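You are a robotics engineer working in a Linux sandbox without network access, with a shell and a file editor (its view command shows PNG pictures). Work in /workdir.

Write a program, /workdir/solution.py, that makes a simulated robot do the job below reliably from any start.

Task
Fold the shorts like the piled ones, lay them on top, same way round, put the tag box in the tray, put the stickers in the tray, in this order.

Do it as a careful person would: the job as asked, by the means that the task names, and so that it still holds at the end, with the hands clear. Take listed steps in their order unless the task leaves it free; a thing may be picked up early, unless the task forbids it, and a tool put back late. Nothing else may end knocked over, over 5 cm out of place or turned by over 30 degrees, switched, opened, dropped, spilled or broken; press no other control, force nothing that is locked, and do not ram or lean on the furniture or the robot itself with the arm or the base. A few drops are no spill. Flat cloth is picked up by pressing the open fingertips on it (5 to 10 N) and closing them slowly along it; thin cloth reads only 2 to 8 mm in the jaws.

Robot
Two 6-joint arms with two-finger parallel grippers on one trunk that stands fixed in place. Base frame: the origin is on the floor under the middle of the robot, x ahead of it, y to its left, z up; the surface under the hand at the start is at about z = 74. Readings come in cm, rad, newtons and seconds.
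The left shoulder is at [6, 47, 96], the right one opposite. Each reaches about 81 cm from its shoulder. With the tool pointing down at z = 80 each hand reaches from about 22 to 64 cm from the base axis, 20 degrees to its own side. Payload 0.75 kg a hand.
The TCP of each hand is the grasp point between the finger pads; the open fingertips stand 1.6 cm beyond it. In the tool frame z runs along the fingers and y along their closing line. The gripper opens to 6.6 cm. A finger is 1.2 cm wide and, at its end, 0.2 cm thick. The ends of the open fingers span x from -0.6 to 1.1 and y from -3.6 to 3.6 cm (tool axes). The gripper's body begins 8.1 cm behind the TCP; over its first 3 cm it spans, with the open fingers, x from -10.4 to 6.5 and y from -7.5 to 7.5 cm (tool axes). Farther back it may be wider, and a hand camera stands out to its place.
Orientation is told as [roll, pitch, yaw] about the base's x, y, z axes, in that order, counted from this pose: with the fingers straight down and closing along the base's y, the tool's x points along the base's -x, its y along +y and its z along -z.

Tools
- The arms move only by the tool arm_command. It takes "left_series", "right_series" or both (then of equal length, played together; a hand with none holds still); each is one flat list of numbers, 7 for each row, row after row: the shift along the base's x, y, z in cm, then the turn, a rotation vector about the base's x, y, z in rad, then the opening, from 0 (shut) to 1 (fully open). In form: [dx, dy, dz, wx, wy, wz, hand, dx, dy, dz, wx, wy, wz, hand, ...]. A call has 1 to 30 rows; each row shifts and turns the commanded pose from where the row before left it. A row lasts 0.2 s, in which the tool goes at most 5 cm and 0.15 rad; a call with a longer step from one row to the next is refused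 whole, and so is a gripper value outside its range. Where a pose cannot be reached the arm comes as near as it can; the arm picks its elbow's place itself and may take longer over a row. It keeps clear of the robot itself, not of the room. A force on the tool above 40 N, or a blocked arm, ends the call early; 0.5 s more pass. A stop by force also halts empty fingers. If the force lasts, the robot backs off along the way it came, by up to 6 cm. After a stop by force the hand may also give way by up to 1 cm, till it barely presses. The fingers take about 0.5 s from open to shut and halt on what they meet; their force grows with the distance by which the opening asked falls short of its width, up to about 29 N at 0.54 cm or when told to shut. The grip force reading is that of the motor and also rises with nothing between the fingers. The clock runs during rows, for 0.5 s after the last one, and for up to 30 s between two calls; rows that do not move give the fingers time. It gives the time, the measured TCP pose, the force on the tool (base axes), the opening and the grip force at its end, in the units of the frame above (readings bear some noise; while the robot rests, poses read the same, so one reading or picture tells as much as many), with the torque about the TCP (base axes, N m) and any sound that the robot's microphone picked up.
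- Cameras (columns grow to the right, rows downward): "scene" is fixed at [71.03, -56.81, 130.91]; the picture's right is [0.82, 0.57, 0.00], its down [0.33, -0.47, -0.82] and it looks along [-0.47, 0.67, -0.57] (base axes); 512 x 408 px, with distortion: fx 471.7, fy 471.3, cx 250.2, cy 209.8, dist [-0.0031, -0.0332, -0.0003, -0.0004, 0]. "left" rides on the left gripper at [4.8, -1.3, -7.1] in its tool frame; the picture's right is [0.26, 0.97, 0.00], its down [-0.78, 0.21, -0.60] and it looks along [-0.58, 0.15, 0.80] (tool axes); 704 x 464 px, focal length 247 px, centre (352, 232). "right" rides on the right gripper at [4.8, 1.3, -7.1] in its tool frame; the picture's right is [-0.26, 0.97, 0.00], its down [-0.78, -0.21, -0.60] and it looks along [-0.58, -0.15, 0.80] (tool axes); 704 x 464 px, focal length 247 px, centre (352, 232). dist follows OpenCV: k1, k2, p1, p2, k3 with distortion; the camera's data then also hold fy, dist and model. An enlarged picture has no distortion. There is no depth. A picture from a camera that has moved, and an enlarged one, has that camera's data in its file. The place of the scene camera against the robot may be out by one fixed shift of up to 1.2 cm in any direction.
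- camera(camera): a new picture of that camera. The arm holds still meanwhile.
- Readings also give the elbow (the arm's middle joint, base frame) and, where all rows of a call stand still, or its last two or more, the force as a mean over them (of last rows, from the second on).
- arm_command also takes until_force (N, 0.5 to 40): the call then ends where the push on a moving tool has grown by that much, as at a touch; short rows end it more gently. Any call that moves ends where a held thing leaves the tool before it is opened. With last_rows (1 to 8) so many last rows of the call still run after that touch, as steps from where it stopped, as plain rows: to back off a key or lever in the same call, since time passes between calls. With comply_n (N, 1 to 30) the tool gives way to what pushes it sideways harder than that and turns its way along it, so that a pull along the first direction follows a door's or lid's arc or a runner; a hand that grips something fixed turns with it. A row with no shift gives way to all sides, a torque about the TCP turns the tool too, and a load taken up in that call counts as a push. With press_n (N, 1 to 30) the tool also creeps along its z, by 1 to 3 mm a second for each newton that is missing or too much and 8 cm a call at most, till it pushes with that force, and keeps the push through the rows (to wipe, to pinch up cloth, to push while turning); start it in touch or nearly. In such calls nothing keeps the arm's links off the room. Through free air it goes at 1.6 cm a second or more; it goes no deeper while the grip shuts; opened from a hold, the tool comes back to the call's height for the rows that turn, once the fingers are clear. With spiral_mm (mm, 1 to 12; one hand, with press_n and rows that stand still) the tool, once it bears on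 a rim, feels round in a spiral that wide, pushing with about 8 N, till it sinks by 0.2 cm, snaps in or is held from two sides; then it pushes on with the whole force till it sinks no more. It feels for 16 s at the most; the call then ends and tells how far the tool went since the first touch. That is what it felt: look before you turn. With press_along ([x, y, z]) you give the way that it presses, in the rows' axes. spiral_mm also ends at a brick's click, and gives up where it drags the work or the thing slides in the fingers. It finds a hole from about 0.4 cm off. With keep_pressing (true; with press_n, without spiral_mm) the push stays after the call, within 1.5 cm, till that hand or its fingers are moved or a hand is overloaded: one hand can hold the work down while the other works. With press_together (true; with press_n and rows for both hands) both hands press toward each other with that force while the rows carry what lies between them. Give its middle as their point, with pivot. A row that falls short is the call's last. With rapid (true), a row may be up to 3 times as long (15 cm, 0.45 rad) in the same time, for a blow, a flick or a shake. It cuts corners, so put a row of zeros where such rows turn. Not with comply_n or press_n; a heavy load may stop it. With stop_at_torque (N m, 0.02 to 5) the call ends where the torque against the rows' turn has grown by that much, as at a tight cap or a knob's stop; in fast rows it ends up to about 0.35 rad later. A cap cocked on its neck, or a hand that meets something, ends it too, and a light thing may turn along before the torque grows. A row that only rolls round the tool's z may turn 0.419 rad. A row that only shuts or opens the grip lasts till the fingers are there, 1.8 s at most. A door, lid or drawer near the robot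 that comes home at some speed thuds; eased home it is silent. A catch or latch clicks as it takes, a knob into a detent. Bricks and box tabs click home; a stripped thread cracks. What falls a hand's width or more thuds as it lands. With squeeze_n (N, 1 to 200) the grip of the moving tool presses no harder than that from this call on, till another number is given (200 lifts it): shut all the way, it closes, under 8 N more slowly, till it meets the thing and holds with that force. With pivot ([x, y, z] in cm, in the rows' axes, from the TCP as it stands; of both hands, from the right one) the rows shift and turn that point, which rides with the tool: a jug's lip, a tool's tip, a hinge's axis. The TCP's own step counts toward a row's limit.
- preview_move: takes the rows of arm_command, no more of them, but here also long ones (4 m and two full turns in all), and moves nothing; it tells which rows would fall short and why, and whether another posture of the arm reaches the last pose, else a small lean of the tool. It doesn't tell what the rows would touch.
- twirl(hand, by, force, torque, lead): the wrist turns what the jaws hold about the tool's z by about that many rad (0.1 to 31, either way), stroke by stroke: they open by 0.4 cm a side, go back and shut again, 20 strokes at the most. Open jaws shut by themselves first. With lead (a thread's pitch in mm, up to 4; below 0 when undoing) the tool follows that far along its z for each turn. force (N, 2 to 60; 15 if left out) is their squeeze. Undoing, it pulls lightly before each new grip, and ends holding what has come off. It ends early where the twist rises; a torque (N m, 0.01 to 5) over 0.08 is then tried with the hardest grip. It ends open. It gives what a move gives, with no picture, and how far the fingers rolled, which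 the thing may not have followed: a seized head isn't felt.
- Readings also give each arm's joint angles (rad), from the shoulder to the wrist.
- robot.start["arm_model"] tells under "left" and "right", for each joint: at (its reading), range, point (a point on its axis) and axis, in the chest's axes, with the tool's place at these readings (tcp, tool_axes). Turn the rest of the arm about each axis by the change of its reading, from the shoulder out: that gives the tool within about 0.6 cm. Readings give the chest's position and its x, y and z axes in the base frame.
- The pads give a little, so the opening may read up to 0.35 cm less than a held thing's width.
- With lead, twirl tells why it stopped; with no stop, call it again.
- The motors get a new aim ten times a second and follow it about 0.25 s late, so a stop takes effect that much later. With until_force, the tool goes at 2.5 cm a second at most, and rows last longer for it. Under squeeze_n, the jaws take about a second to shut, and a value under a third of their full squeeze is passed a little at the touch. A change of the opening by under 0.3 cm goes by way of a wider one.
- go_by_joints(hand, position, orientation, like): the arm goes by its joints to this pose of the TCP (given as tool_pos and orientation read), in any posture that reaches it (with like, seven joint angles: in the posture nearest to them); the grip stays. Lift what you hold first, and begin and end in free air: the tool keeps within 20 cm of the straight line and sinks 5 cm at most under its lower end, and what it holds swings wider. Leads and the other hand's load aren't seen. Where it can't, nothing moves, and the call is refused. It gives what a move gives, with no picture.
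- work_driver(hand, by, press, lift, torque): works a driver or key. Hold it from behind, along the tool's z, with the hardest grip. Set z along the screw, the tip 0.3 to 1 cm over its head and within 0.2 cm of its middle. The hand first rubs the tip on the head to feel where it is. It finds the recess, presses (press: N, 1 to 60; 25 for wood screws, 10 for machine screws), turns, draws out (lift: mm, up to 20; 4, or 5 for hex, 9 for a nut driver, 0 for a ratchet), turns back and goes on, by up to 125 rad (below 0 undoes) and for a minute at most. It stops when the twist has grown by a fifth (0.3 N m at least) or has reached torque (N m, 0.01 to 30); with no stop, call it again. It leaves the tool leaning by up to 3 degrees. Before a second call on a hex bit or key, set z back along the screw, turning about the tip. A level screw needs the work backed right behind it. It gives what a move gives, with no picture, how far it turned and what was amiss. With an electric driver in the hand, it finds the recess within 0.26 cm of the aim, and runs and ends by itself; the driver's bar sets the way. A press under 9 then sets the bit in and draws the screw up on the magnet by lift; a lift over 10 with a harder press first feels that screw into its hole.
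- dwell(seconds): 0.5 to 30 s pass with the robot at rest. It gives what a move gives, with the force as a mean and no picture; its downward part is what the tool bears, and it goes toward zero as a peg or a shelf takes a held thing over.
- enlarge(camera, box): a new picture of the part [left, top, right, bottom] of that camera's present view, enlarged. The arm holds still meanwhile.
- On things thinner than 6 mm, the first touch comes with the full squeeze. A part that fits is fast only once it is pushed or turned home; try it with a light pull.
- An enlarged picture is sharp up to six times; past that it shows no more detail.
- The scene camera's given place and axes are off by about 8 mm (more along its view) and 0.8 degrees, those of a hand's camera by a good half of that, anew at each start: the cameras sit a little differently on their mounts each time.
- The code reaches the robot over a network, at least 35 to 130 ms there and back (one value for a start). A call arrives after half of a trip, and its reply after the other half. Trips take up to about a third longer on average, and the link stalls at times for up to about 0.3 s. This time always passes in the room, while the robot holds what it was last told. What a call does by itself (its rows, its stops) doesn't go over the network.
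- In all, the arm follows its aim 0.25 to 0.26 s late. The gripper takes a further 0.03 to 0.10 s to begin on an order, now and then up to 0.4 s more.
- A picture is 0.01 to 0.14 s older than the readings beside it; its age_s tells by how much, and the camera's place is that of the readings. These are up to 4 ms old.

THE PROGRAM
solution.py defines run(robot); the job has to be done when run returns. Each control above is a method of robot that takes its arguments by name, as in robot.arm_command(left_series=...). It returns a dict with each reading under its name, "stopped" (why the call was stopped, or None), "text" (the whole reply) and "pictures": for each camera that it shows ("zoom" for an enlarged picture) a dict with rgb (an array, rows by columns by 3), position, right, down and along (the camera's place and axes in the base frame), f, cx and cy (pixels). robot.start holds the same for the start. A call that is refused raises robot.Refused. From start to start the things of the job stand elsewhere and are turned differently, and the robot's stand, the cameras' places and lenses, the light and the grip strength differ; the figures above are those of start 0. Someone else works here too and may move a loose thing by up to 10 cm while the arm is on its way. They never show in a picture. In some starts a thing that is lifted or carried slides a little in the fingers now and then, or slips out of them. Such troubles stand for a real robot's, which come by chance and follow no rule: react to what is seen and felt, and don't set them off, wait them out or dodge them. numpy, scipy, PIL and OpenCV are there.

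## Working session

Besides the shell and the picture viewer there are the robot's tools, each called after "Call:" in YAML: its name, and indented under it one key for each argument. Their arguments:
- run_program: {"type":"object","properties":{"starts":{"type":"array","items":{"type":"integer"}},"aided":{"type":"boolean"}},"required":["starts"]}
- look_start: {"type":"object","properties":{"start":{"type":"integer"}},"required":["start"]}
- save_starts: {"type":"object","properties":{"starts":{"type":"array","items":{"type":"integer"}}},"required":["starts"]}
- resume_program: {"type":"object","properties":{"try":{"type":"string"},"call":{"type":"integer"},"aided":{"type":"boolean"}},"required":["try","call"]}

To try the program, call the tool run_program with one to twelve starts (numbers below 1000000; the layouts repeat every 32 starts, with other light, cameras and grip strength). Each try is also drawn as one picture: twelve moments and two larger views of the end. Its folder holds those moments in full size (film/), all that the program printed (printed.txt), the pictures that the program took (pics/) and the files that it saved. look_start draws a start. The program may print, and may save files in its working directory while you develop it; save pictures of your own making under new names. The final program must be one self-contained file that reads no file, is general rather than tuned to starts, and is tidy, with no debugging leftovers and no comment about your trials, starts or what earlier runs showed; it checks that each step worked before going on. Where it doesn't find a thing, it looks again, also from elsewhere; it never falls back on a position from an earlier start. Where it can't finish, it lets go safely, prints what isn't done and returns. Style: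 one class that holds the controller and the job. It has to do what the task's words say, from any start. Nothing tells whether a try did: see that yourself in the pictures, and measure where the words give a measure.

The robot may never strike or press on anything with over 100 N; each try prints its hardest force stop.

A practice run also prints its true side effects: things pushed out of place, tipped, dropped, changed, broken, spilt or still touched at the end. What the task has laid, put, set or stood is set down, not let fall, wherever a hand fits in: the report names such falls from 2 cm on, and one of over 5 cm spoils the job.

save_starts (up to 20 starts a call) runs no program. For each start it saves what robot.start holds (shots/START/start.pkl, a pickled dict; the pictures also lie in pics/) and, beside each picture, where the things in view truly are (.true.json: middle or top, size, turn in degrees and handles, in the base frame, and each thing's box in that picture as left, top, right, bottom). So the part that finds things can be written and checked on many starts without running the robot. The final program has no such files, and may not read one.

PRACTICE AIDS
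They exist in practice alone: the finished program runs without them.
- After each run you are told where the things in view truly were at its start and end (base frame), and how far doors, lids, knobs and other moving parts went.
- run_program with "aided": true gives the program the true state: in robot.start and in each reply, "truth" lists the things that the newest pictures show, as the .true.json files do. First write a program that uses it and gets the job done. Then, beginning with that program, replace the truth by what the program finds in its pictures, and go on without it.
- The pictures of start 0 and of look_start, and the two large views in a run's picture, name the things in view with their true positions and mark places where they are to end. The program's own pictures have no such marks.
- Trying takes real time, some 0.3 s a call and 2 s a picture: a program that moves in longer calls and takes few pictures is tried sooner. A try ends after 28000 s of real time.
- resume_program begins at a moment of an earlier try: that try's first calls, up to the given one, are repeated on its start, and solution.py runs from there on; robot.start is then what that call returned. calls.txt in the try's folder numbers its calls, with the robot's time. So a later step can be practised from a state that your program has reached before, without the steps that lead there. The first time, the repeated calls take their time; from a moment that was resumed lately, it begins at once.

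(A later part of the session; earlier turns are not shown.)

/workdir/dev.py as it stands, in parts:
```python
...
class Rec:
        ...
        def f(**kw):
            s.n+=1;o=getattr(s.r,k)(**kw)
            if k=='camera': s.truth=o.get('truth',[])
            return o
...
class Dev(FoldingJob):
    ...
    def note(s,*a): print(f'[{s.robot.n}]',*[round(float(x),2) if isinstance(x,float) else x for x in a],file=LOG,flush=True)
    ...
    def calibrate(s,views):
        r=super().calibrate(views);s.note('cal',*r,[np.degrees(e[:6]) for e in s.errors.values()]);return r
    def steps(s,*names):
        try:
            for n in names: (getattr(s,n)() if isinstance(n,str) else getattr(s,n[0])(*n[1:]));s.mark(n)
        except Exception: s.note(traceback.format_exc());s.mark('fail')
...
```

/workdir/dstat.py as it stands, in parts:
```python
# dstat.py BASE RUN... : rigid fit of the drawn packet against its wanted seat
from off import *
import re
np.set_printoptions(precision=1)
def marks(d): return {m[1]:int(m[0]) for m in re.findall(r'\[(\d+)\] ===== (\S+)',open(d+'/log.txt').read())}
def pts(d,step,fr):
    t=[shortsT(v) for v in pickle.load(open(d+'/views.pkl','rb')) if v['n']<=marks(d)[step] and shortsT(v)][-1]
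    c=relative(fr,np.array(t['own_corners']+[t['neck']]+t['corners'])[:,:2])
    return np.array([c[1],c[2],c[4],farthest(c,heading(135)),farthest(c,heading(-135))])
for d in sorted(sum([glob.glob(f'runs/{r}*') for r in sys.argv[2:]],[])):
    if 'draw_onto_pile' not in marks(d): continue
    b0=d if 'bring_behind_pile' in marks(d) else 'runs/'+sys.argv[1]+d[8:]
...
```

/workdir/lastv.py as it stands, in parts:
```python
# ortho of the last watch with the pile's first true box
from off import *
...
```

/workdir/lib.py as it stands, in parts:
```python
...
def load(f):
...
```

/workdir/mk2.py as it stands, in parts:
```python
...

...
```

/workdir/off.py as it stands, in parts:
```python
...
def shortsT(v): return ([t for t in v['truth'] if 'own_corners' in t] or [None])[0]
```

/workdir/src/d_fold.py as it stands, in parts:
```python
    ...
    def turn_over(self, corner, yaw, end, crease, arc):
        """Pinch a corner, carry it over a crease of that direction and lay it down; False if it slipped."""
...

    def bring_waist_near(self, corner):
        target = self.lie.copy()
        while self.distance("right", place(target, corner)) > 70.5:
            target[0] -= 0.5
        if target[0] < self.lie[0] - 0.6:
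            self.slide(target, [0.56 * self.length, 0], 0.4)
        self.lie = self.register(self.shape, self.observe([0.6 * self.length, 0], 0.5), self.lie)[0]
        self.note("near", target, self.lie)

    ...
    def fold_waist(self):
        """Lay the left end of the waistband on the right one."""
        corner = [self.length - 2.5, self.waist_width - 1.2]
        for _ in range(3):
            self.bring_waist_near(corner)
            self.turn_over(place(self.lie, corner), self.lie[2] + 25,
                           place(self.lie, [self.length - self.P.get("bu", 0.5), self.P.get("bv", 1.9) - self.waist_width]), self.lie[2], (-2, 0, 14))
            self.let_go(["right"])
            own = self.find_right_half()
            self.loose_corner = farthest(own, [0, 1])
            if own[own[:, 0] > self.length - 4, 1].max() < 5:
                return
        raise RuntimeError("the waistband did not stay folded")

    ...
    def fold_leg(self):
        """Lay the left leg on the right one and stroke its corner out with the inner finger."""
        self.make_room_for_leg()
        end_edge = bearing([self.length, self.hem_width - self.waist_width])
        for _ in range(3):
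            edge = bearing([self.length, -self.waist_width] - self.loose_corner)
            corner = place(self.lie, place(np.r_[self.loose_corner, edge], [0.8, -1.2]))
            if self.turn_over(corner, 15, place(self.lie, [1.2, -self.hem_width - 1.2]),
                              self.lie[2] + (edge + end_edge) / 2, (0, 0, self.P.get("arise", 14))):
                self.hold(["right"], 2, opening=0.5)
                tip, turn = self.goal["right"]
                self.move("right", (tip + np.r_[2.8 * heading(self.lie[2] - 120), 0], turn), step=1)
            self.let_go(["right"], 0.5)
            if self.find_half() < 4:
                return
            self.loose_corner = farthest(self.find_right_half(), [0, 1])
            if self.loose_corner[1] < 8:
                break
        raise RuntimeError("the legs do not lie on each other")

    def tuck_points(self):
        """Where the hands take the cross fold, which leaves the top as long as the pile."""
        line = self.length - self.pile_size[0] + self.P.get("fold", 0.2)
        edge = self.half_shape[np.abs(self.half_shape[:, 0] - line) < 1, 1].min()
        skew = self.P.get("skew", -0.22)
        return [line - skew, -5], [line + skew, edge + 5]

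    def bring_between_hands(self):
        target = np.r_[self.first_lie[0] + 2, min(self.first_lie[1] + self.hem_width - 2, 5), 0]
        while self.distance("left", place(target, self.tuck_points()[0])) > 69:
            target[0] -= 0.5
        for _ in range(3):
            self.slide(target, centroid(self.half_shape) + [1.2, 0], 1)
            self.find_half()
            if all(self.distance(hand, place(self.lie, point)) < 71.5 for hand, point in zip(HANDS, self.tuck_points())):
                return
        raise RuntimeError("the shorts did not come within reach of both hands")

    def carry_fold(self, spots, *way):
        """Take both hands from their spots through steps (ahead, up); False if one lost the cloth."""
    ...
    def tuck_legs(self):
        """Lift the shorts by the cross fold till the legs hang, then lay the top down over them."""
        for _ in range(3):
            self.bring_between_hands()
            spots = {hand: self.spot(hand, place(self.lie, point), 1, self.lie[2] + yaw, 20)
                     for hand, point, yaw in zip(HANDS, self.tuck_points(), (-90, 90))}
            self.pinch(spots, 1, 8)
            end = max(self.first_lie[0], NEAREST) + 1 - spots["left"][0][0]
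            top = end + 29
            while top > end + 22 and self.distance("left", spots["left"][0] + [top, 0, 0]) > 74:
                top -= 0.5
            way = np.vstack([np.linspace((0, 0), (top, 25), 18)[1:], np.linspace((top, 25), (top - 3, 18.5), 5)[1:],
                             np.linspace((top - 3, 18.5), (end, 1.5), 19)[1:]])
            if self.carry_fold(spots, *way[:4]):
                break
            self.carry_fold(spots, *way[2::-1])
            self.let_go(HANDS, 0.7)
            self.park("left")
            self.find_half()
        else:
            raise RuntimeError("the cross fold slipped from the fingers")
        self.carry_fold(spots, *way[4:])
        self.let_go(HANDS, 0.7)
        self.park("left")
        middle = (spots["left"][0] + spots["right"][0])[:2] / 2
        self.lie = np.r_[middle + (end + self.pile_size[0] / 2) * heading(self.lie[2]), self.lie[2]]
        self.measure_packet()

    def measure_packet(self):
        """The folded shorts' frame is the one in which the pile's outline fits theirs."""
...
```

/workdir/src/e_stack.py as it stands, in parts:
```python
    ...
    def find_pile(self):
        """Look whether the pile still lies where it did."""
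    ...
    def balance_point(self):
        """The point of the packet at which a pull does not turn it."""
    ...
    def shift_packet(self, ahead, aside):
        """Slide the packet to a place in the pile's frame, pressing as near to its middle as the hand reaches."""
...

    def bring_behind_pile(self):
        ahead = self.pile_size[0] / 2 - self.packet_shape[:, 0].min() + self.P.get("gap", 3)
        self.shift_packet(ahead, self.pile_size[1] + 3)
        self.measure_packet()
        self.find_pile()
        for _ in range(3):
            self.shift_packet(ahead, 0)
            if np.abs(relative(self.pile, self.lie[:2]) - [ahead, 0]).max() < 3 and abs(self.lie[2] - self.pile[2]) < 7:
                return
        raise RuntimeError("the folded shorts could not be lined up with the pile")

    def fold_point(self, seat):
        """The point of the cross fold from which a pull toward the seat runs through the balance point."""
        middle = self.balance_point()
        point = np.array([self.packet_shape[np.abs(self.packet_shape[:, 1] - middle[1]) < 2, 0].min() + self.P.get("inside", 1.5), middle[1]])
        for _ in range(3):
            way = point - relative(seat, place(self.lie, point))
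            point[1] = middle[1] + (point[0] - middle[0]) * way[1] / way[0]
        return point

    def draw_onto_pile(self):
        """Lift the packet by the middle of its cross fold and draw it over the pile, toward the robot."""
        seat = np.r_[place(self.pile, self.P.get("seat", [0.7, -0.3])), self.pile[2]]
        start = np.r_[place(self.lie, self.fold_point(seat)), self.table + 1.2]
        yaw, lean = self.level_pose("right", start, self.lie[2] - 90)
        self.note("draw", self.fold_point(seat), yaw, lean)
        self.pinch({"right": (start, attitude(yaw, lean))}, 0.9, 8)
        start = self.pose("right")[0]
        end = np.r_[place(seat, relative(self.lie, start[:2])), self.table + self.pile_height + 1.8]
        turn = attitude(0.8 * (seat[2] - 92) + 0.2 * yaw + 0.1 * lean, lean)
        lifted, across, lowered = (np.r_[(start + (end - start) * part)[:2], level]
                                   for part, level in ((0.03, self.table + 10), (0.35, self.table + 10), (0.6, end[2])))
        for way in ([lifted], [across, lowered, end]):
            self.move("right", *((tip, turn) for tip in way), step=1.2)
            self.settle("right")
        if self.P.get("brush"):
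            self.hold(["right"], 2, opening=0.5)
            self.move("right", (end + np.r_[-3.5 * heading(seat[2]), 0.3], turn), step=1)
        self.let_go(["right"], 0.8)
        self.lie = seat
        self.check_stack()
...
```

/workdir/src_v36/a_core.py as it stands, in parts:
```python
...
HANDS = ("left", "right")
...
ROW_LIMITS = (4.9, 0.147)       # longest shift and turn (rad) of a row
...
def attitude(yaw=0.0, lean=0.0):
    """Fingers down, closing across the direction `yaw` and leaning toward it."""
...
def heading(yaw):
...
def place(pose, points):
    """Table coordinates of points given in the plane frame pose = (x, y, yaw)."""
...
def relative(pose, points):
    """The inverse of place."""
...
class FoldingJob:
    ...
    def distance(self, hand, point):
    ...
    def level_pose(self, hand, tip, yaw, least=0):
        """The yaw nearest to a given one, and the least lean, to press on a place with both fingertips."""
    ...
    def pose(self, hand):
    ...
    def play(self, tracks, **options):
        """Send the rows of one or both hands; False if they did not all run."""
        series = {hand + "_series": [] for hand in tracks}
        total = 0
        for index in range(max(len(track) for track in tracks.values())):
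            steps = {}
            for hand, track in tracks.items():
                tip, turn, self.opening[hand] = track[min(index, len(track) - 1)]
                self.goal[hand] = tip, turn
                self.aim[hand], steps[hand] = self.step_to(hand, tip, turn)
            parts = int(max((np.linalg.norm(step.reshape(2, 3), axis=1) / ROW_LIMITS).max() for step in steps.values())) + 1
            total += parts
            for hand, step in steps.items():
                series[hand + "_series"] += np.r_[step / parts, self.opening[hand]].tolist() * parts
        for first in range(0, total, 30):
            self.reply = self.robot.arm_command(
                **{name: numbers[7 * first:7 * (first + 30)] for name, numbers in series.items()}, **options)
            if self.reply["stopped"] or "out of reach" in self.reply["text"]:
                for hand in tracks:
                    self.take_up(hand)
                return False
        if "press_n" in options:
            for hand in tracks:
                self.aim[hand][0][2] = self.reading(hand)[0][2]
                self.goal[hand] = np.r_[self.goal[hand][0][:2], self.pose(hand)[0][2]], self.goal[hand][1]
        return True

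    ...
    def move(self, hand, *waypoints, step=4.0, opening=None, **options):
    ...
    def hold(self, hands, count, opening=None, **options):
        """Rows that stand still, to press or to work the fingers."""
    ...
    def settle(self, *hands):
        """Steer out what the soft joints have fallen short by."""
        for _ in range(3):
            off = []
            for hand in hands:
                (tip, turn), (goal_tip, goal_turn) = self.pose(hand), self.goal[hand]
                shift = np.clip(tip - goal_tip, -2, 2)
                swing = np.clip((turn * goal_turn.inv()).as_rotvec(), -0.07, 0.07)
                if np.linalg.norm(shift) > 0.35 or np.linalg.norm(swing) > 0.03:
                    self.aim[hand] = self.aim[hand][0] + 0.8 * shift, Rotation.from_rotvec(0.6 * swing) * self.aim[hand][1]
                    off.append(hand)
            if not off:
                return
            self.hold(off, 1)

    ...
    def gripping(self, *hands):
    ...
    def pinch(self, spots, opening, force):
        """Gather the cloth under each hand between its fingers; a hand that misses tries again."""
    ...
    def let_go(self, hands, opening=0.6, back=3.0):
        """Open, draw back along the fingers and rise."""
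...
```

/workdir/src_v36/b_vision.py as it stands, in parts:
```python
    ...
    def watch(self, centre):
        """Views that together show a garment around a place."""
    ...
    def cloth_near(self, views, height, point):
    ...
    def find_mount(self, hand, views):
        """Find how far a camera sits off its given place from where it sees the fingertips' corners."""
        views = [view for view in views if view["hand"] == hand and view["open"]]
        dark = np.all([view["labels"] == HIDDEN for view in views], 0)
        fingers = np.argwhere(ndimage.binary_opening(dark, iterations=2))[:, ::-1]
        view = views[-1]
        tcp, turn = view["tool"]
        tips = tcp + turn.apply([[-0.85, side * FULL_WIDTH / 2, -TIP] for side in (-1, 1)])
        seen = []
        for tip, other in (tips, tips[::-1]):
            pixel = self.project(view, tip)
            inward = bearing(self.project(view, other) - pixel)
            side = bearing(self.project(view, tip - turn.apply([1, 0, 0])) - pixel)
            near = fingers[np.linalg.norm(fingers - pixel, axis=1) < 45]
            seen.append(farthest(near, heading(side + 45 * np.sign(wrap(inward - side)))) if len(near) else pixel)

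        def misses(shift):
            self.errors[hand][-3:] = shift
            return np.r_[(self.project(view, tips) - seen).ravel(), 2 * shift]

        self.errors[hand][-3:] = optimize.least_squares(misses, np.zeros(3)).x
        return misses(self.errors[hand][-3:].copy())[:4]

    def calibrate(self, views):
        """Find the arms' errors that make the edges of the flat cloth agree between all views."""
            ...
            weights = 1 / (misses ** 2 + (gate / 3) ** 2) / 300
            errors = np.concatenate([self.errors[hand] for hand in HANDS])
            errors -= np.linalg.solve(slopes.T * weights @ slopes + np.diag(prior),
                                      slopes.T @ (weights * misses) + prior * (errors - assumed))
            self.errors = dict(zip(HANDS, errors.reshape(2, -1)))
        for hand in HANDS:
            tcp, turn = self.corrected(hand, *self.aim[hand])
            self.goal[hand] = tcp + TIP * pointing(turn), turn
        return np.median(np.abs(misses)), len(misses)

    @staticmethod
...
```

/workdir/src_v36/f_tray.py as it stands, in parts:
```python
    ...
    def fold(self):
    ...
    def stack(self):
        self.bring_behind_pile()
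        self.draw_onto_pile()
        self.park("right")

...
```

View /workdir/view/t.png

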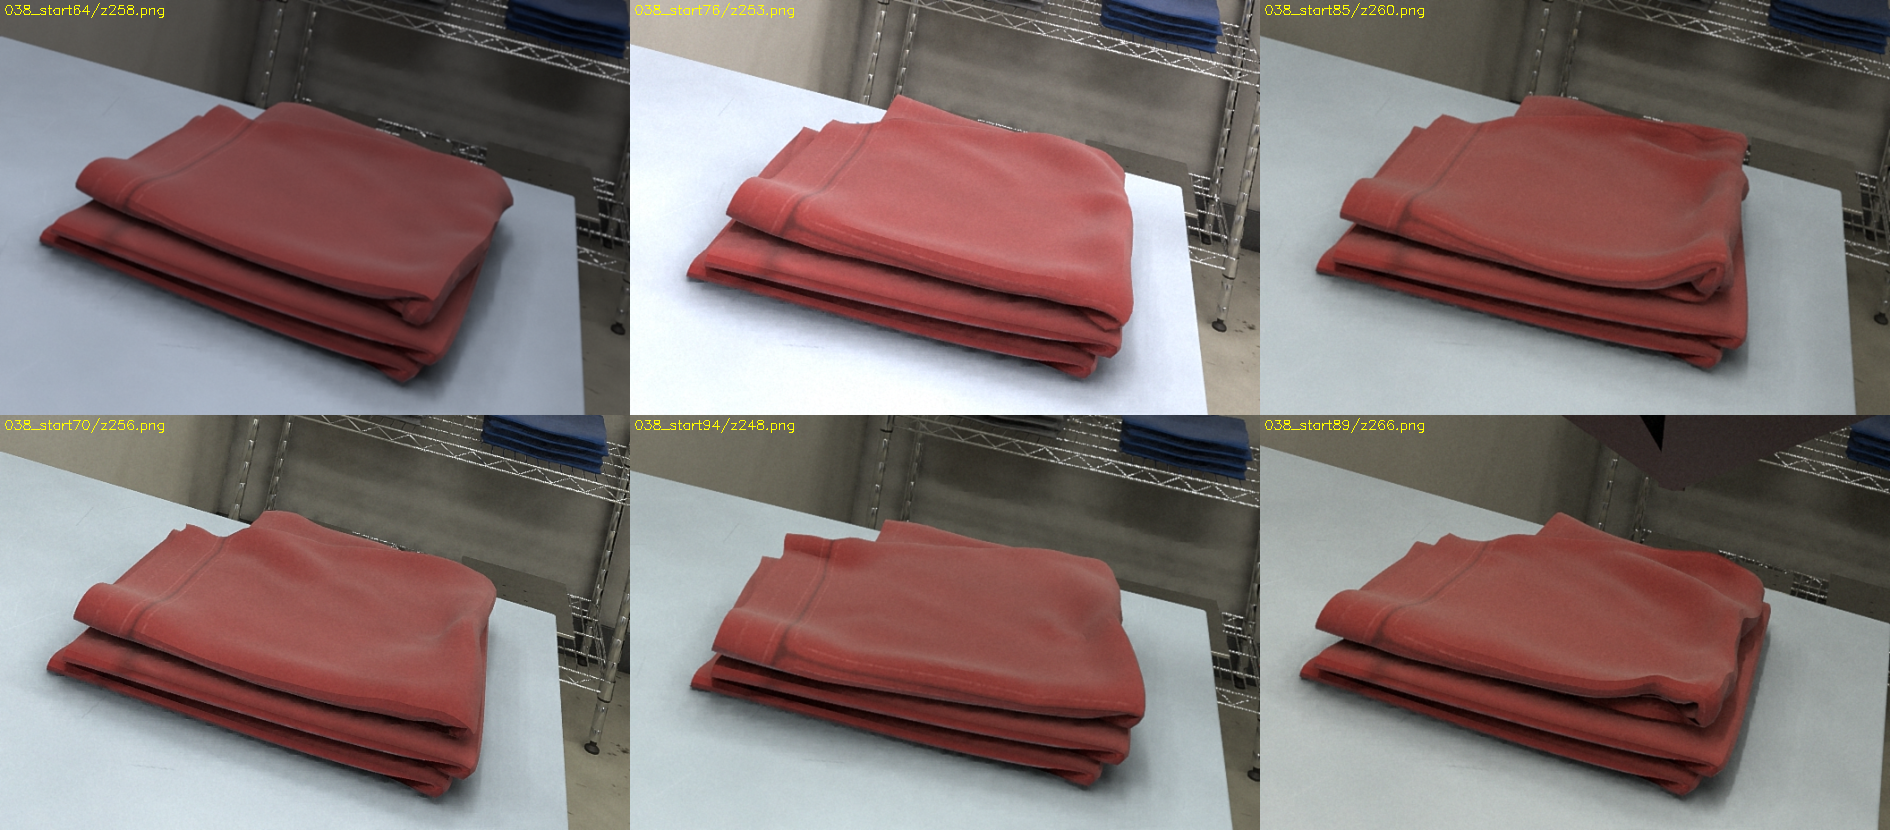

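```bash
cd /workdir && cp -r src src_v38 && python3 - <<'E'
import re
def edit(p,*pairs):
    s=open(p).read()
    s=re.sub(r'^ *self\.note\(.*\n','',s,flags=re.M)
    for a,b in pairs:
        assert s.count(a)==1,(p,a,s.count(a));s=s.replace(a,b)
    s=re.sub(r'self\.P\.get\("\w+", ([^()]*)\)',r'\1',s)
    open(p,'w').write(s)
edit('src/a_core.py',('''            parts = int(max((np.linalg.norm(step.reshape(2, 3), axis=1) / ROW_LIMITS).max() for step in steps.values())) + 1
''','''            parts = int(np.max(np.linalg.norm(np.reshape([*steps.values()], (-1, 2, 3)), axis=2) / ROW_LIMITS)) + 1
'''),('''                    self.aim[hand] = self.aim[hand][0] + 0.8 * shift, Rotation.from_rotvec(0.6 * swing) * self.aim[hand][1]
''','''                    aim, aim_turn = self.aim[hand]
                    self.aim[hand] = aim + 0.8 * shift, Rotation.from_rotvec(0.6 * swing) * aim_turn
'''))
edit('src/b_vision.py',('        return misses(self.errors[hand][-3:].copy())[:4]\n',''),('        return np.median(np.abs(misses)), len(misses)\n',''))
edit('src/c_survey.py')
edit('src/d_fold.py',('''            self.turn_over(place(self.lie, corner), self.lie[2] + 25,
                           place(self.lie, [self.length - self.P.get("bu", 0.5), self.P.get("bv", 1.9) - self.waist_width]), self.lie[2], (-2, 0, 14))
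''','''            end = place(self.lie, [self.length - 0.5, 1.9 - self.waist_width])
            self.turn_over(place(self.lie, corner), self.lie[2] + 25, end, self.lie[2], (-2, 0, 14))
'''),('''        skew = self.P.get("skew", -0.22)
        return [line - skew, -5], [line + skew, edge + 5]
''','''        return [line + 0.22, -5], [line - 0.22, edge + 5]
'''),('''            if all(self.distance(hand, place(self.lie, point)) < 71.5 for hand, point in zip(HANDS, self.tuck_points())):
''','''            if max(map(self.distance, HANDS, place(self.lie, self.tuck_points()))) < 71.5:
'''),('''        self.carry_fold(spots, *way[4:])
''','''        if not self.carry_fold(spots, *way[4:]):
            self.carry_fold(spots, way[-1])
'''),('''    def bring_waist_near(self, corner):
''','''    def bring_waist_near(self, corner):
        """Slide the flat shorts toward the robot till the right hand reaches that corner."""
'''),('''    def bring_between_hands(self):
''','''    def bring_between_hands(self):
        """Slide the half-folded shorts to where both hands reach the cross fold."""
'''))
s=open('src/e_stack.py').read()
s=s[:s.index('    def bring_behind_pile')]+'''    def bring_behind_pile(self):
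        """Slide the packet round the pile and line it up with the pile's far edge."""
        ahead = self.pile_size[0] / 2 - self.packet_shape[:, 0].min() + 3
        self.shift_packet(ahead, self.pile_size[1] + 3)
        self.measure_packet()
        self.find_pile()
        for _ in range(3):
            self.shift_packet(ahead, 0)
            off = relative(self.pile, self.lie[:2]) - [ahead, 0]
            if np.abs(off).max() < 3 and abs(self.lie[2] - self.pile[2]) < 7:
                return
        raise RuntimeError("the folded shorts could not be lined up with the pile")

    def fold_point(self, seat):
        """The place on the cross fold from which a pull toward the seat runs through the balance point."""
        middle = self.balance_point()
        point = np.array([self.packet_shape[np.abs(self.packet_shape[:, 1] - middle[1]) < 2, 0].min() + 1.5, middle[1]])
        for _ in range(3):
            way = point - relative(seat, place(self.lie, point))
            point[1] = middle[1] + (point[0] - middle[0]) * way[1] / way[0]
        return place(self.lie, point)

    def draw_packet(self, seat):
        """Lift the packet by its cross fold and draw it over the pile to its seat; False if it slipped."""
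        point = self.fold_point(seat)
        on_pile = relative(self.pile, point)[0] < self.pile_size[0] / 2
        start = np.r_[point, self.table + 1.2 + on_pile * self.pile_height]
        yaw, lean = self.level_pose("right", start, self.lie[2] - 90)
        self.pinch({"right": (start, attitude(yaw, lean))}, 0.9, 8)
        start = self.pose("right")[0][:2]
        way = place(seat, relative(self.lie, start)) - start
        turn = attitude(0.8 * (seat[2] - 92) + 0.2 * yaw + 0.1 * lean, lean)
        high, low = self.table + self.pile_height + np.array([6.6, 1.8])
        for stretch in ([(0.03, high)], [(0.35, high), (0.6, low), (1, low)]):
            self.move("right", *((np.r_[start + part * way, level], turn) for part, level in stretch), step=1.2)
            self.settle("right")
            if not self.gripping("right"):
                self.lie[:2] += self.pose("right")[0][:2] - start
                return False
        return True

    def lay_on_pile(self):
        """Draw the packet onto the pile, stroke its raised fold down and look whether it lies flush."""
        seat = np.r_[place(self.pile, [1.0, 0.0]), self.pile[2]]
        for _ in range(3):
            if self.draw_packet(seat):
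                break
            self.let_go(["right"])
        else:
            raise RuntimeError("the folded shorts slipped from the fingers")
        self.stroke(3.5 * heading(seat[2] + 180), 0.3)
        self.let_go(["right"], 0.8)
        if self.overhang().max() > 3:
            raise RuntimeError("the shorts do not lie flush with the pile")

    def overhang(self):
        """How far cloth stands out beyond each of the pile's four sides."""
        own = relative(self.pile, self.cloth_near(self.watch(self.pile[:2]), self.pile_height + 1, self.pile[:2]))
        return np.array([own.max(0), -own.min(0)]) - self.pile_size / 2

'''
open('src/e_stack.py','w').write(s)
edit('src/e_stack.py')
edit('src/d_fold.py',('''                self.hold(["right"], 2, opening=0.5)
                tip, turn = self.goal["right"]
                self.move("right", (tip + np.r_[2.8 * heading(self.lie[2] - 120), 0], turn), step=1)
''','''                self.stroke(2.8 * heading(self.lie[2] - 120))
'''),('''    def bring_waist_near(''','''    def stroke(self, way, rise=0.0):
        """Half open the right hand and lay the pinched cloth flat with the trailing finger."""
        self.hold(["right"], 2, opening=0.5)
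        tip, turn = self.goal["right"]
        self.move("right", (tip + np.r_[way, rise], turn), step=1)

    def bring_waist_near('''),(' and stroke its corner out with the inner finger',''))
edit('src/f_tray.py',('self.draw_onto_pile()','self.lay_on_pile()'))
s=open('dev.py').read()
s=s.replace("r=super().calibrate(views);s.note('cal',*r,[np.degrees(e[:6]) for e in s.errors.values()]);return r","super().calibrate(views);s.note('cal',[np.degrees(e[:6]) for e in s.errors.values()])")
s+='''    def draw_onto_pile(s): s.lay_on_pile()
    def draw_packet(s,seat):
        p=s.fold_point(seat);s.note('draw',relative(s.lie,p),*s.level_pose('right',np.r_[p,75.2],s.lie[2]-90));return super().draw_packet(seat)
def after(name,f):
    def g(s,*a,**k):
        r=getattr(FoldingJob,name)(s,*a,**k);s.note(*f(s,r,a));return r
    setattr(Dev,name,g)
after('measure_pile',lambda s,r,a:("shorts",s.lie,s.length,s.hem_width,s.waist_width,"pile",s.pile,s.pile_size,s.pile_height))
after('bring_waist_near',lambda s,r,a:("near",s.lie))
after('find_right_half',lambda s,r,a:("half",s.lie))
after('find_half',lambda s,r,a:("folded half",s.lie,r))
after('measure_packet',lambda s,r,a:("packet",s.lie,np.ptp(s.packet_shape,axis=0)))
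after('find_pile',lambda s,r,a:("pile again",s.pile))
after('shift_packet',lambda s,r,a:("shift",np.array(a),"got",relative(s.pile,s.lie[:2])-a,s.lie[2]-s.pile[2]))
after('overhang',lambda s,r,a:("stack",r.ravel()))
after('find_tray',lambda s,r,a:("tray",s.tray,s.tray_size))
after('spot_thing',lambda s,r,a:("spot",a[1],a[3],*r))
'''
open('dev.py','w').write(s)
E
cat src/*.py | awk 'length>120' ; grep -n "self.P\b\|note" src/*.py
cat > x3.py <<'E'
def run(robot):
    j=Dev(robot);j.P=dict()
    j.steps('survey','fold_waist','fold_leg','tuck_legs','bring_behind_pile','draw_onto_pile','show')
E
python3 mk2.py x3.py; cat src/*.py > solution.py; python3 -m pyflakes solution.py 2>&1 | head; python3 -c "import solution"; wc solution.py
python3 - <<'E'
from off import *
P={}
for d in sorted(glob.glob('runs/0[23]*_start*')):
    k=int(d.split('start')[1])%32
    if k in P: continue
    try: V=pickle.load(open(d+'/views.pkl','rb'))
    except: continue
    if V[0]['n']>3: continue
    q=[q for v in V if v['n']<47 for q in v['truth'] if q['name'].startswith('folded')]
    top=[x for x in q if x['centre'][2]>76];low=[x for x in q if x['centre'][2]<76]
    if top: P[k]=(top[0],low[0] if low else None,[shortsT(v) for v in V if shortsT(v)][0])
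pickle.dump(P,open('piles.pkl','wb'));print(len(P))
for k in sorted(P):
    c=P[k][2]['own_corners'][1][:2]
    print(k,[np.round(relative(np.r_[p['centre'][:2],p['yaw']+90],c)-[-13.9,15.85],1).tolist() for p in P[k][:2] if p][0],end='; ')
E
```

```text
src/a_core.py:3:Lengths are in cm and angles in degrees unless noted. Hand poses are those of the fingertips.
undefined: set()
python3.13: No module named pyflakes
  996  5701 51888 solution.py
29
0 [-5.1, 0.7]; 1 [-8.2, 3.2]; 2 [-0.1, 1.4]; 3 [-2.5, 1.1]; 6 [-1.9, 3.9]; 7 [-1.9, 4.2]; 8 [-0.1, 3.4]; 9 [-6.9, 1.0]; 10 [-1.8, 4.2]; 11 [-0.0, 3.2]; 12 [-0.9, 3.2]; 13 [0.6, 4.3]; 14 [-1.2, 4.1]; 15 [-4.3, 1.3]; 16 [-3.5, 0.1]; 17 [-7.8, 4.2]; 18 [-0.6, 1.7]; 19 [0.2, 3.4]; 20 [-2.1, 1.2]; 21 [-2.2, 3.9]; 23 [-3.9, 2.7]; 24 [-2.0, 2.1]; 25 [-6.3, 1.8]; 26 [-5.8, 2.2]; 27 [-0.7, 3.2]; 28 [-3.7, 1.0]; 29 [-3.5, 0.9]; 30 [-2.3, 3.4]; 31 [-3.3, 1.3]; 
```

```bash
cd /workdir && cp solution.py final_candidate.py && python3 mk2.py x3.py
```

```text
undefined: set()
```

Call:
run_program:
  starts: [65,68,69,75,79,81,86,89,91,58,53,34]
  aided: true

```text
start 65: the program ran to its end; ended at 390 s after 259 calls; force stops 0; side effects: none; picture: runs/039_start65/film.png
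truly, at the start (base frame, cm): red shorts middle [53.8, -28.0, 74.3], its own corners (two of the hem, then the upper outer ends) [[30.0, 3.7, 74.6], [30.0, -59.7, 74.6], [78.0, -47.8, 74.7], [77.9, -8.5, 75.1]], the middle of its top edge [78.0, -28.0, 74.2], 100% lying open; tag box middle [31.6, 14.6, 75.4], turned 27.0 degrees; order tray top [53.0, 16.0, 74.4], turned -90.0 degrees; stickers middle [40.9, 11.5, 75.3], turned 91.0 degrees; tray middle [53.0, 16.0, 76.0], turned -90.0 degrees
truly, at the end (base frame, cm): red shorts middle [50.8, -76.8, 78.1], its own corners (two of the hem, then the upper outer ends) [[59.1, -92.0, 77.5], [59.8, -93.4, 77.8], [64.9, -84.2, 77.6], [64.1, -83.4, 79.5]], the middle of its top edge [65.7, -64.9, 78.5], 29% lying open; tag box middle [31.6, 14.6, 75.4], turned 27.0 degrees

start 68: the program ran to its end; ended at 395 s after 255 calls; force stops 0; side effects: none; picture: runs/039_start68/film.png
truly, at the start (base frame, cm): red shorts middle [48.8, -23.0, 74.3], its own corners (two of the hem, then the upper outer ends) [[25.0, 8.7, 74.6], [25.0, -54.7, 74.6], [73.0, -42.8, 74.7], [72.9, -3.5, 75.1]], the middle of its top edge [73.0, -23.0, 74.2], 100% lying open; tag box middle [35.8, 30.0, 75.4], turned 65.0 degrees; order tray top [48.0, 21.0, 74.4], turned -90.0 degrees; stickers middle [33.1, 20.3, 75.3], turned -77.0 degrees; tray middle [48.0, 21.0, 76.0], turned -90.0 degrees
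truly, at the end (base frame, cm): red shorts middle [44.6, -70.5, 78.1], its own corners (two of the hem, then the upper outer ends) [[50.6, -87.9, 76.9], [52.9, -88.2, 76.7], [58.8, -77.6, 77.5], [57.2, -76.8, 79.4]], the middle of its top edge [59.5, -58.2, 78.3], 31% lying open; tag box middle [35.8, 30.0, 75.4], turned 65.0 degrees; order tray top [48.0, 21.0, 74.4], turned -90.0 degrees; stickers middle [33.1, 20.3, 75.3], turned -77.0 degrees; tray middle [48.0, 21.0, 76.0], turned -90.0 degrees

start 69: the program ran to its end; ended at 379 s after 259 calls; force stops 0; side effects: none; picture: runs/039_start69/film.png
truly, at the start (base frame, cm): red shorts middle [48.8, -23.0, 74.3], its own corners (two of the hem, then the upper outer ends) [[25.0, 8.7, 74.6], [25.0, -54.7, 74.6], [73.0, -42.8, 74.7], [72.9, -3.5, 75.1]], the middle of its top edge [73.0, -23.0, 74.2], 100% lying open; tag box middle [28.6, 15.2, 75.4], turned -117.0 degrees; order tray top [48.0, 21.0, 74.4], turned -90.0 degrees; stickers middle [33.8, 27.6, 75.3], turned -163.0 degrees; tray middle [48.0, 21.0, 76.0], turned -90.0 degrees
truly, at the end (base frame, cm): red shorts middle [41.5, -71.1, 78.1], its own corners (two of the hem, then the upper outer ends) [[47.6, -88.7, 77.3], [48.8, -88.9, 77.8], [55.6, -78.7, 77.7], [53.7, -77.9, 79.2]], the middle of its top edge [57.0, -59.5, 78.8], 30% lying open; tag box middle [28.6, 15.2, 75.4], turned -117.0 degrees; order tray top [48.0, 21.0, 74.4], turned -90.0 degrees; stickers middle [33.8, 27.6, 75.3], turned -163.0 degrees; tray middle [48.0, 21.0, 76.0], turned -90.0 degrees

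start 75: the program ran to its end; ended at 404 s after 265 calls; force stops 0; side effects: none; picture: runs/039_start75/film.png
truly, at the start (base frame, cm): red shorts middle [48.8, -23.0, 74.3], its own corners (two of the hem, then the upper outer ends) [[25.0, 8.7, 74.6], [25.0, -54.7, 74.6], [73.0, -42.8, 74.7], [72.9, -3.5, 75.1]], the middle of its top edge [73.0, -23.0, 74.2], 100% lying open; tag box middle [35.8, 35.1, 75.4], turned 178.0 degrees; order tray top [48.0, 21.0, 74.4], turned -90.0 degrees; stickers middle [32.1, 22.2, 75.3], turned -131.0 degrees; tray middle [48.0, 21.0, 76.0], turned -90.0 degrees
truly, at the end (base frame, cm): red shorts middle [37.5, -72.2, 78.1], its own corners (two of the hem, then the upper outer ends) [[44.9, -89.4, 77.2], [44.9, -90.3, 77.8], [51.9, -79.0, 77.6], [49.9, -78.6, 79.2]], the middle of its top edge [52.4, -59.7, 78.7], 30% lying open; tag box middle [35.8, 35.1, 75.4], turned 178.0 degrees; order tray top [48.0, 21.0, 74.4], turned -90.0 degrees; stickers middle [32.1, 22.2, 75.3], turned -131.0 degrees; tray middle [48.0, 21.0, 76.0], turned -90.0 degrees

start 79: the program ran to its end; ended at 390 s after 253 calls; force stops 0; side effects: none; picture: runs/039_start79/film.png
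truly, at the start (base frame, cm): red shorts middle [48.8, -38.0, 74.3], its own corners (two of the hem, then the upper outer ends) [[25.0, -6.3, 74.6], [25.0, -69.7, 74.6], [73.0, -57.8, 74.7], [72.9, -18.5, 75.1]], the middle of its top edge [73.0, -38.0, 74.2], 100% lying open; tag box middle [33.7, 9.7, 75.4], turned 105.0 degrees; order tray top [48.0, 6.0, 74.4], turned -90.0 degrees; stickers middle [32.0, -1.5, 75.3], turned 155.0 degrees; tray middle [48.0, 6.0, 76.0], turned -90.0 degrees
truly, at the end (base frame, cm): red shorts middle [40.6, -85.2, 78.1], its own corners (two of the hem, then the upper outer ends) [[48.4, -101.5, 78.2], [49.4, -100.4, 79.0], [56.5, -90.8, 77.6], [54.7, -91.3, 79.5]], the middle of its top edge [55.7, -72.5, 79.3], 30% lying open; tag box middle [33.7, 9.7, 75.4], turned 105.0 degrees; order tray top [48.0, 6.0, 74.4], turned -90.0 degrees; stickers middle [32.0, -1.5, 75.3], turned 155.0 degrees

start 81: the program ran to its end; ended at 382 s after 258 calls; force stops 0; side effects: none; picture: runs/039_start81/film.png
truly, at the start (base frame, cm): red shorts middle [48.8, -33.0, 74.3], its own corners (two of the hem, then the upper outer ends) [[25.0, -1.3, 74.6], [25.0, -64.7, 74.6], [73.0, -52.8, 74.7], [72.9, -13.5, 75.1]], the middle of its top edge [73.0, -33.0, 74.2], 100% lying open; tag box middle [32.5, 17.0, 75.4], turned -133.0 degrees; order tray top [48.0, 11.0, 74.4], turned -90.0 degrees; stickers middle [35.4, 4.8, 75.3], turned 6.0 degrees; tray middle [48.0, 11.0, 76.0], turned -90.0 degrees
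truly, at the end (base frame, cm): red shorts middle [47.7, -81.7, 78.1], its own corners (two of the hem, then the upper outer ends) [[55.2, -96.3, 76.0], [56.9, -97.6, 76.4], [64.2, -85.1, 76.4], [61.5, -86.5, 78.8]], the middle of its top edge [61.1, -68.1, 79.7], 31% lying open; tag box middle [32.5, 17.0, 75.4], turned -133.0 degrees; order tray top [48.0, 11.0, 74.4], turned -90.0 degrees; stickers middle [35.4, 4.8, 75.3], turned 6.0 degrees

start 86: the program ran to its end; ended at 374 s after 249 calls; force stops 0; side effects: none; picture: runs/039_start86/film.png
truly, at the start (base frame, cm): red shorts middle [43.8, -33.0, 74.3], its own corners (two of the hem, then the upper outer ends) [[20.0, -1.3, 74.6], [20.0, -64.7, 74.6], [68.0, -52.8, 74.7], [67.9, -13.5, 75.1]], the middle of its top edge [68.0, -33.0, 74.2], 100% lying open; tag box middle [27.6, 18.5, 75.4], turned -67.0 degrees; order tray top [43.0, 11.0, 74.4], turned -90.0 degrees; stickers middle [28.9, 4.6, 75.3], turned 87.0 degrees; tray middle [43.0, 11.0, 76.0], turned -90.0 degrees
truly, at the end (base frame, cm): red shorts middle [37.4, -80.3, 78.1], its own corners (two of the hem, then the upper outer ends) [[43.5, -97.1, 76.8], [44.8, -97.2, 78.1], [52.8, -86.5, 77.6], [49.7, -88.0, 79.5]], the middle of its top edge [53.0, -69.5, 80.0], 31% lying open; tag box middle [27.6, 18.5, 75.4], turned -67.0 degrees; order tray top [43.0, 11.0, 74.4], turned -90.0 degrees; stickers middle [28.9, 4.6, 75.3], turned 87.0 degrees

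start 89: the program ran to its end; ended at 392 s after 265 calls; force stops 0; side effects: none; picture: runs/039_start89/film.png
truly, at the start (base frame, cm): red shorts middle [53.8, -28.0, 74.3], its own corners (two of the hem, then the upper outer ends) [[30.0, 3.7, 74.6], [30.0, -59.7, 74.6], [78.0, -47.8, 74.7], [77.9, -8.5, 75.1]], the middle of its top edge [78.0, -28.0, 74.2], 100% lying open; tag box middle [38.6, 24.1, 75.4], turned 49.0 degrees; order tray top [53.0, 16.0, 74.4], turned -90.0 degrees; stickers middle [38.6, 11.6, 75.3], turned -79.0 degrees; tray middle [53.0, 16.0, 76.0], turned -90.0 degrees
truly, at the end (base frame, cm): red shorts middle [48.8, -74.2, 78.1], its own corners (two of the hem, then the upper outer ends) [[57.9, -88.6, 77.3], [60.1, -89.8, 78.2], [64.0, -79.8, 77.8], [61.6, -78.7, 79.1]], the middle of its top edge [62.1, -60.6, 78.3], 30% lying open; tag box middle [38.6, 24.1, 75.4], turned 49.0 degrees; order tray top [53.0, 16.0, 74.4], turned -90.0 degrees; stickers middle [38.6, 11.6, 75.3], turned -79.0 degrees

start 91: the program ran to its end; ended at 397 s after 259 calls; force stops 0; side effects: none; picture: runs/039_start91/film.png
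truly, at the start (base frame, cm): red shorts middle [53.8, -23.0, 74.3], its own corners (two of the hem, then the upper outer ends) [[30.0, 8.7, 74.6], [30.0, -54.7, 74.6], [78.0, -42.8, 74.7], [77.9, -3.5, 75.1]], the middle of its top edge [78.0, -23.0, 74.2], 100% lying open; tag box middle [36.9, 28.3, 75.4], turned -2.0 degrees; order tray top [53.0, 21.0, 74.4], turned -90.0 degrees; stickers middle [33.1, 15.6, 75.3], turned 167.0 degrees; tray middle [53.0, 21.0, 76.0], turned -90.0 degrees
truly, at the end (base frame, cm): red shorts middle [43.5, -71.5, 78.2], its own corners (two of the hem, then the upper outer ends) [[50.9, -87.0, 77.4], [52.1, -87.8, 78.5], [59.9, -75.3, 77.3], [57.9, -77.5, 79.4]], the middle of its top edge [58.2, -58.6, 79.6], 31% lying open; tag box middle [36.9, 28.3, 75.4], turned -2.0 degrees; order tray top [53.0, 21.0, 74.4], turned -90.0 degrees; stickers middle [33.1, 15.6, 75.3], turned 167.0 degrees; tray middle [53.0, 21.0, 76.0], turned -90.0 degrees

start 58: the program ran to its end; ended at 363 s after 236 calls; force stops 0; side effects: none; picture: runs/039_start58/film.png
truly, at the start (base frame, cm): red shorts middle [48.8, -38.0, 74.3], its own corners (two of the hem, then the upper outer ends) [[25.0, -6.3, 74.6], [25.0, -69.7, 74.6], [73.0, -57.8, 74.7], [72.9, -18.5, 75.1]], the middle of its top edge [73.0, -38.0, 74.2], 100% lying open; tag box middle [34.4, 12.5, 75.4], turned 113.0 degrees; order tray top [48.0, 6.0, 74.4], turned -90.0 degrees; stickers middle [32.5, 2.0, 75.3], turned 33.0 degrees; tray middle [48.0, 6.0, 76.0], turned -90.0 degrees
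truly, at the end (base frame, cm): red shorts middle [41.9, -86.6, 78.1], its own corners (two of the hem, then the upper outer ends) [[48.9, -103.2, 76.9], [49.8, -102.5, 78.8], [57.7, -90.7, 77.7], [54.9, -94.6, 78.9]], the middle of its top edge [56.6, -75.6, 79.7], 31% lying open; tag box middle [34.4, 12.5, 75.4], turned 113.0 degrees; order tray top [48.0, 6.0, 74.4], turned -90.0 degrees; stickers middle [32.5, 2.0, 75.3], turned 33.0 degrees

start 53: the program ran to its end; ended at 387 s after 257 calls; force stops 0; side effects: none; picture: runs/039_start53/film.png
truly, at the start (base frame, cm): red shorts middle [48.8, -18.0, 74.3], its own corners (two of the hem, then the upper outer ends) [[25.0, 13.7, 74.6], [25.0, -49.7, 74.6], [73.0, -37.8, 74.7], [72.9, 1.5, 75.1]], the middle of its top edge [73.0, -18.0, 74.2], 100% lying open; tag box middle [28.6, 39.3, 75.4], turned -65.0 degrees; order tray top [48.0, 26.0, 74.4], turned -90.0 degrees; stickers middle [26.4, 25.8, 75.3], turned -14.0 degrees; tray middle [48.0, 26.0, 76.0], turned -90.0 degrees
truly, at the end (base frame, cm): red shorts middle [41.6, -65.6, 78.1], its own corners (two of the hem, then the upper outer ends) [[52.3, -80.3, 77.1], [52.1, -81.0, 77.8], [56.9, -69.8, 77.7], [54.9, -70.7, 78.7]], the middle of its top edge [54.8, -51.8, 79.3], 30% lying open; tag box middle [28.6, 39.3, 75.4], turned -65.0 degrees; order tray top [48.0, 26.0, 74.4], turned -90.0 degrees; stickers middle [26.4, 25.8, 75.3], turned -14.0 degrees; tray middle [48.0, 26.0, 76.0], turned -90.0 degrees; folded red shorts middle [43.3, -67.3, 76.4], turned -84.0 degrees

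start 34: the program ran to its end; ended at 408 s after 255 calls; force stops 0; side effects: none; picture: runs/039_start34/film.png
truly, at the start (base frame, cm): red shorts middle [53.8, -18.0, 74.3], its own corners (two of the hem, then the upper outer ends) [[30.0, 13.7, 74.6], [30.0, -49.7, 74.6], [78.0, -37.8, 74.7], [77.9, 1.5, 75.1]], the middle of its top edge [78.0, -18.0, 74.2], 100% lying open; tag box middle [37.5, 40.2, 75.4], turned -27.0 degrees; order tray top [53.0, 26.0, 74.4], turned -90.0 degrees; stickers middle [34.8, 24.2, 75.3], turned 170.0 degrees; tray middle [53.0, 26.0, 76.0], turned -90.0 degrees
truly, at the end (base frame, cm): red shorts middle [42.6, -64.9, 78.1], its own corners (two of the hem, then the upper outer ends) [[47.5, -82.4, 78.0], [51.1, -81.0, 77.9], [58.6, -70.1, 77.6], [56.1, -71.5, 80.0]], the middle of its top edge [57.9, -53.3, 79.9], 31% lying open; tag box middle [37.5, 40.2, 75.4], turned -27.0 degrees; order tray top [53.0, 26.0, 74.4], turned -90.0 degrees; stickers middle [34.8, 24.2, 75.3], turned 170.0 degrees; tray middle [53.0, 26.0, 76.0], turned -90.0 degrees; folded red shorts middle [43.9, -67.0, 76.4], turned -90.0 degrees
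```

```bash
cd /workdir; python3 rep.py 039 | grep -v '!' | sed -e 's/hem.*OUT far.left.near.right//' | paste - - ; python3 dstat.py 039 039; grep -h "stack" runs/039_*/log.txt | cut -d' ' -f3- | tr '\n' ' '; grep -l Error runs/039_*/log.txt; python3 lastv.py 039
```

```text
start34 {} A [0.9 -1.4 1.9] B [-0.9 -1.1 2.7] top 2.9 pk [27.7 31. ] 	     [0.7 -0.6 1.5 -0.4] h 3.7 0.31
start53 {} A [2.3 2.1 3.4] B [-1.6 -0.4 1.7] top 3.4 pk [27.1 30.2] 	     [-0.5 -1.4 0.3 -1.2] h 3.1 0.3
start58 {} A [1.7 -0.8 1.7] B [-1.2 -2.7 1.9] top 2.4 pk [28.4 32. ] 	     [-0.2 -0.8 0.7 -1.2] h 2.9 0.31
start65 {} A [0.9 0.5 2.3] B [-0.4 1.3 2.2] top 2.5 pk [27.4 30.6] 	     [-0.3 -0.5 -1.3 -1.1] h 3.6 0.29
start68 {} A [1.3 0.4 2. ] B [-0.6 1.4 2.2] top 2.5 pk [27.1 30.8] 	     [-0.2 0. -0.2 -1.3] h 2.6 0.31
start69 {} A [0.7 1.2 2.6] B [-1.3 0.6 1.9] top 2.5 pk [27.2 31.2] 	     [-0.6 -0.3 -0. -0.6] h 3.0 0.3
start75 {} A [0.7 0.5 1.9] B [-0.7 1.1 1.9] top 2.5 pk [27.5 31.8] 	     [-0.4 -0.7 -0.8 0.3] h 2.9 0.3
start79 {} A [1.1 -0.2 1.7] B [-1. -0.3 2.5] top 2.5 pk [28.6 29.7] 	     [0.1 -0.1 0.2 -2.1] h 2.9 0.3
start81 {} A [1.4 0.5 2.1] B [-1.2 -0.4 1.9] top 2.5 pk [28.  30.3] 	     [2.5 -0.5 -1.7 -1.4] h 2.9 0.31
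start86 {} A [1. 0.5 2.1] B [-1.4 -1. 2.5] top 2.5 pk [27.8 30.5] 	     [0.4 -1. 0.2 -1. ] h 3.3 0.31
start89 {} A [2.1 1.5 1.8] B [-0.8 2.5 1.9] top 2.4 pk [27.6 30.4] 	     [-0.5 0.3 -0.4 -2.9] h 3.8 0.3
start91 {} A [1.7 2. 2.6] B [-1.3 -1.3 2.8] top 3.2 pk [28.5 31.1] 	     [1.4 0.1 -0.7 -1.8] h 3.3 0.31
039_start34 ['[-12.1   2. ] -89.91 0'] shift [-0.2 -0.1] yaw -3.5 size [27.8 29.7] -> [29.9 29. ]
039_start53 ['[-11.9   1.9] -82.6 0'] shift [-0.1 -0.3] yaw -0.7 size [27.6 30.2] -> [27.2 28.8]
039_start58 ['[-12.4   1.9] -72.03 43'] shift [-0.9 -0.6] yaw -1.1 size [28.7 30.5] -> [28.4 27.3]
039_start65 ['[-12.1   1.9] -49.91 42'] shift [ 0.1 -0.2] yaw -2.7 size [27.7 30.7] -> [25.8 29.7]
039_start68 ['[-12.4   2. ] -84.11 26'] shift [0.3 0.9] yaw 1.3 size [26.9 31.3] -> [27.2 30.5]
039_start69 ['[-12.3   2.1] -92.62 3'] shift [-0.2 -0.3] yaw -1.8 size [25.9 30.8] -> [26.6 30.3]
039_start75 ['[-11.9   1.7] -91.12 0'] shift [ 0.1 -0.6] yaw -0.5 size [27.1 32. ] -> [26.4 31. ]
039_start79 ['[-12.5   2.2] -80.23 42'] shift [-0.5  0.4] yaw 1.2 size [28.7 29.3] -> [28.4 28.2]
039_start81 ['[-12.2   2.2] -72.45 42'] shift [ 1.6 -0.3] yaw 0.4 size [27.4 30.6] -> [28.5 29.3]
039_start86 ['[-12.3   2.1] -92.55 6'] shift [ 0.1 -0.4] yaw -2.9 size [27.4 30.6] -> [28.3 29.5]
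039_start89 ['[-12.1   2. ] -62.53 42'] shift [0.4 0.4] yaw 6.4 size [28.1 30.4] -> [27.3 29.2]
039_start91 ['[-12.4   2.1] -88.61 19'] shift [0.9 0.2] yaw 2.1 size [29.7 31.1] -> [28.4 29.2]
[ 0.8 -0.4  1.3  0.5] [ 0.2 -0.4  0.9  0.1] [-0.1 -0.1  1.4  0.7] [ 0.3 -0.3  0.2 -0.1] [-0.2  0.3  0.5 -0.4] [-0.  -0.2  0.7  0.6] [ 0.2 -0.4  0.4  1.3] [ 0.1  0.2  1.3 -0.6] [ 1.8 -0.2 -0.  -0.3] [ 0.7 -0.4  0.7  0.4] [-0.5  0.8  1.  -1. ] [1.2 0.2 0.7 0. ] 
```

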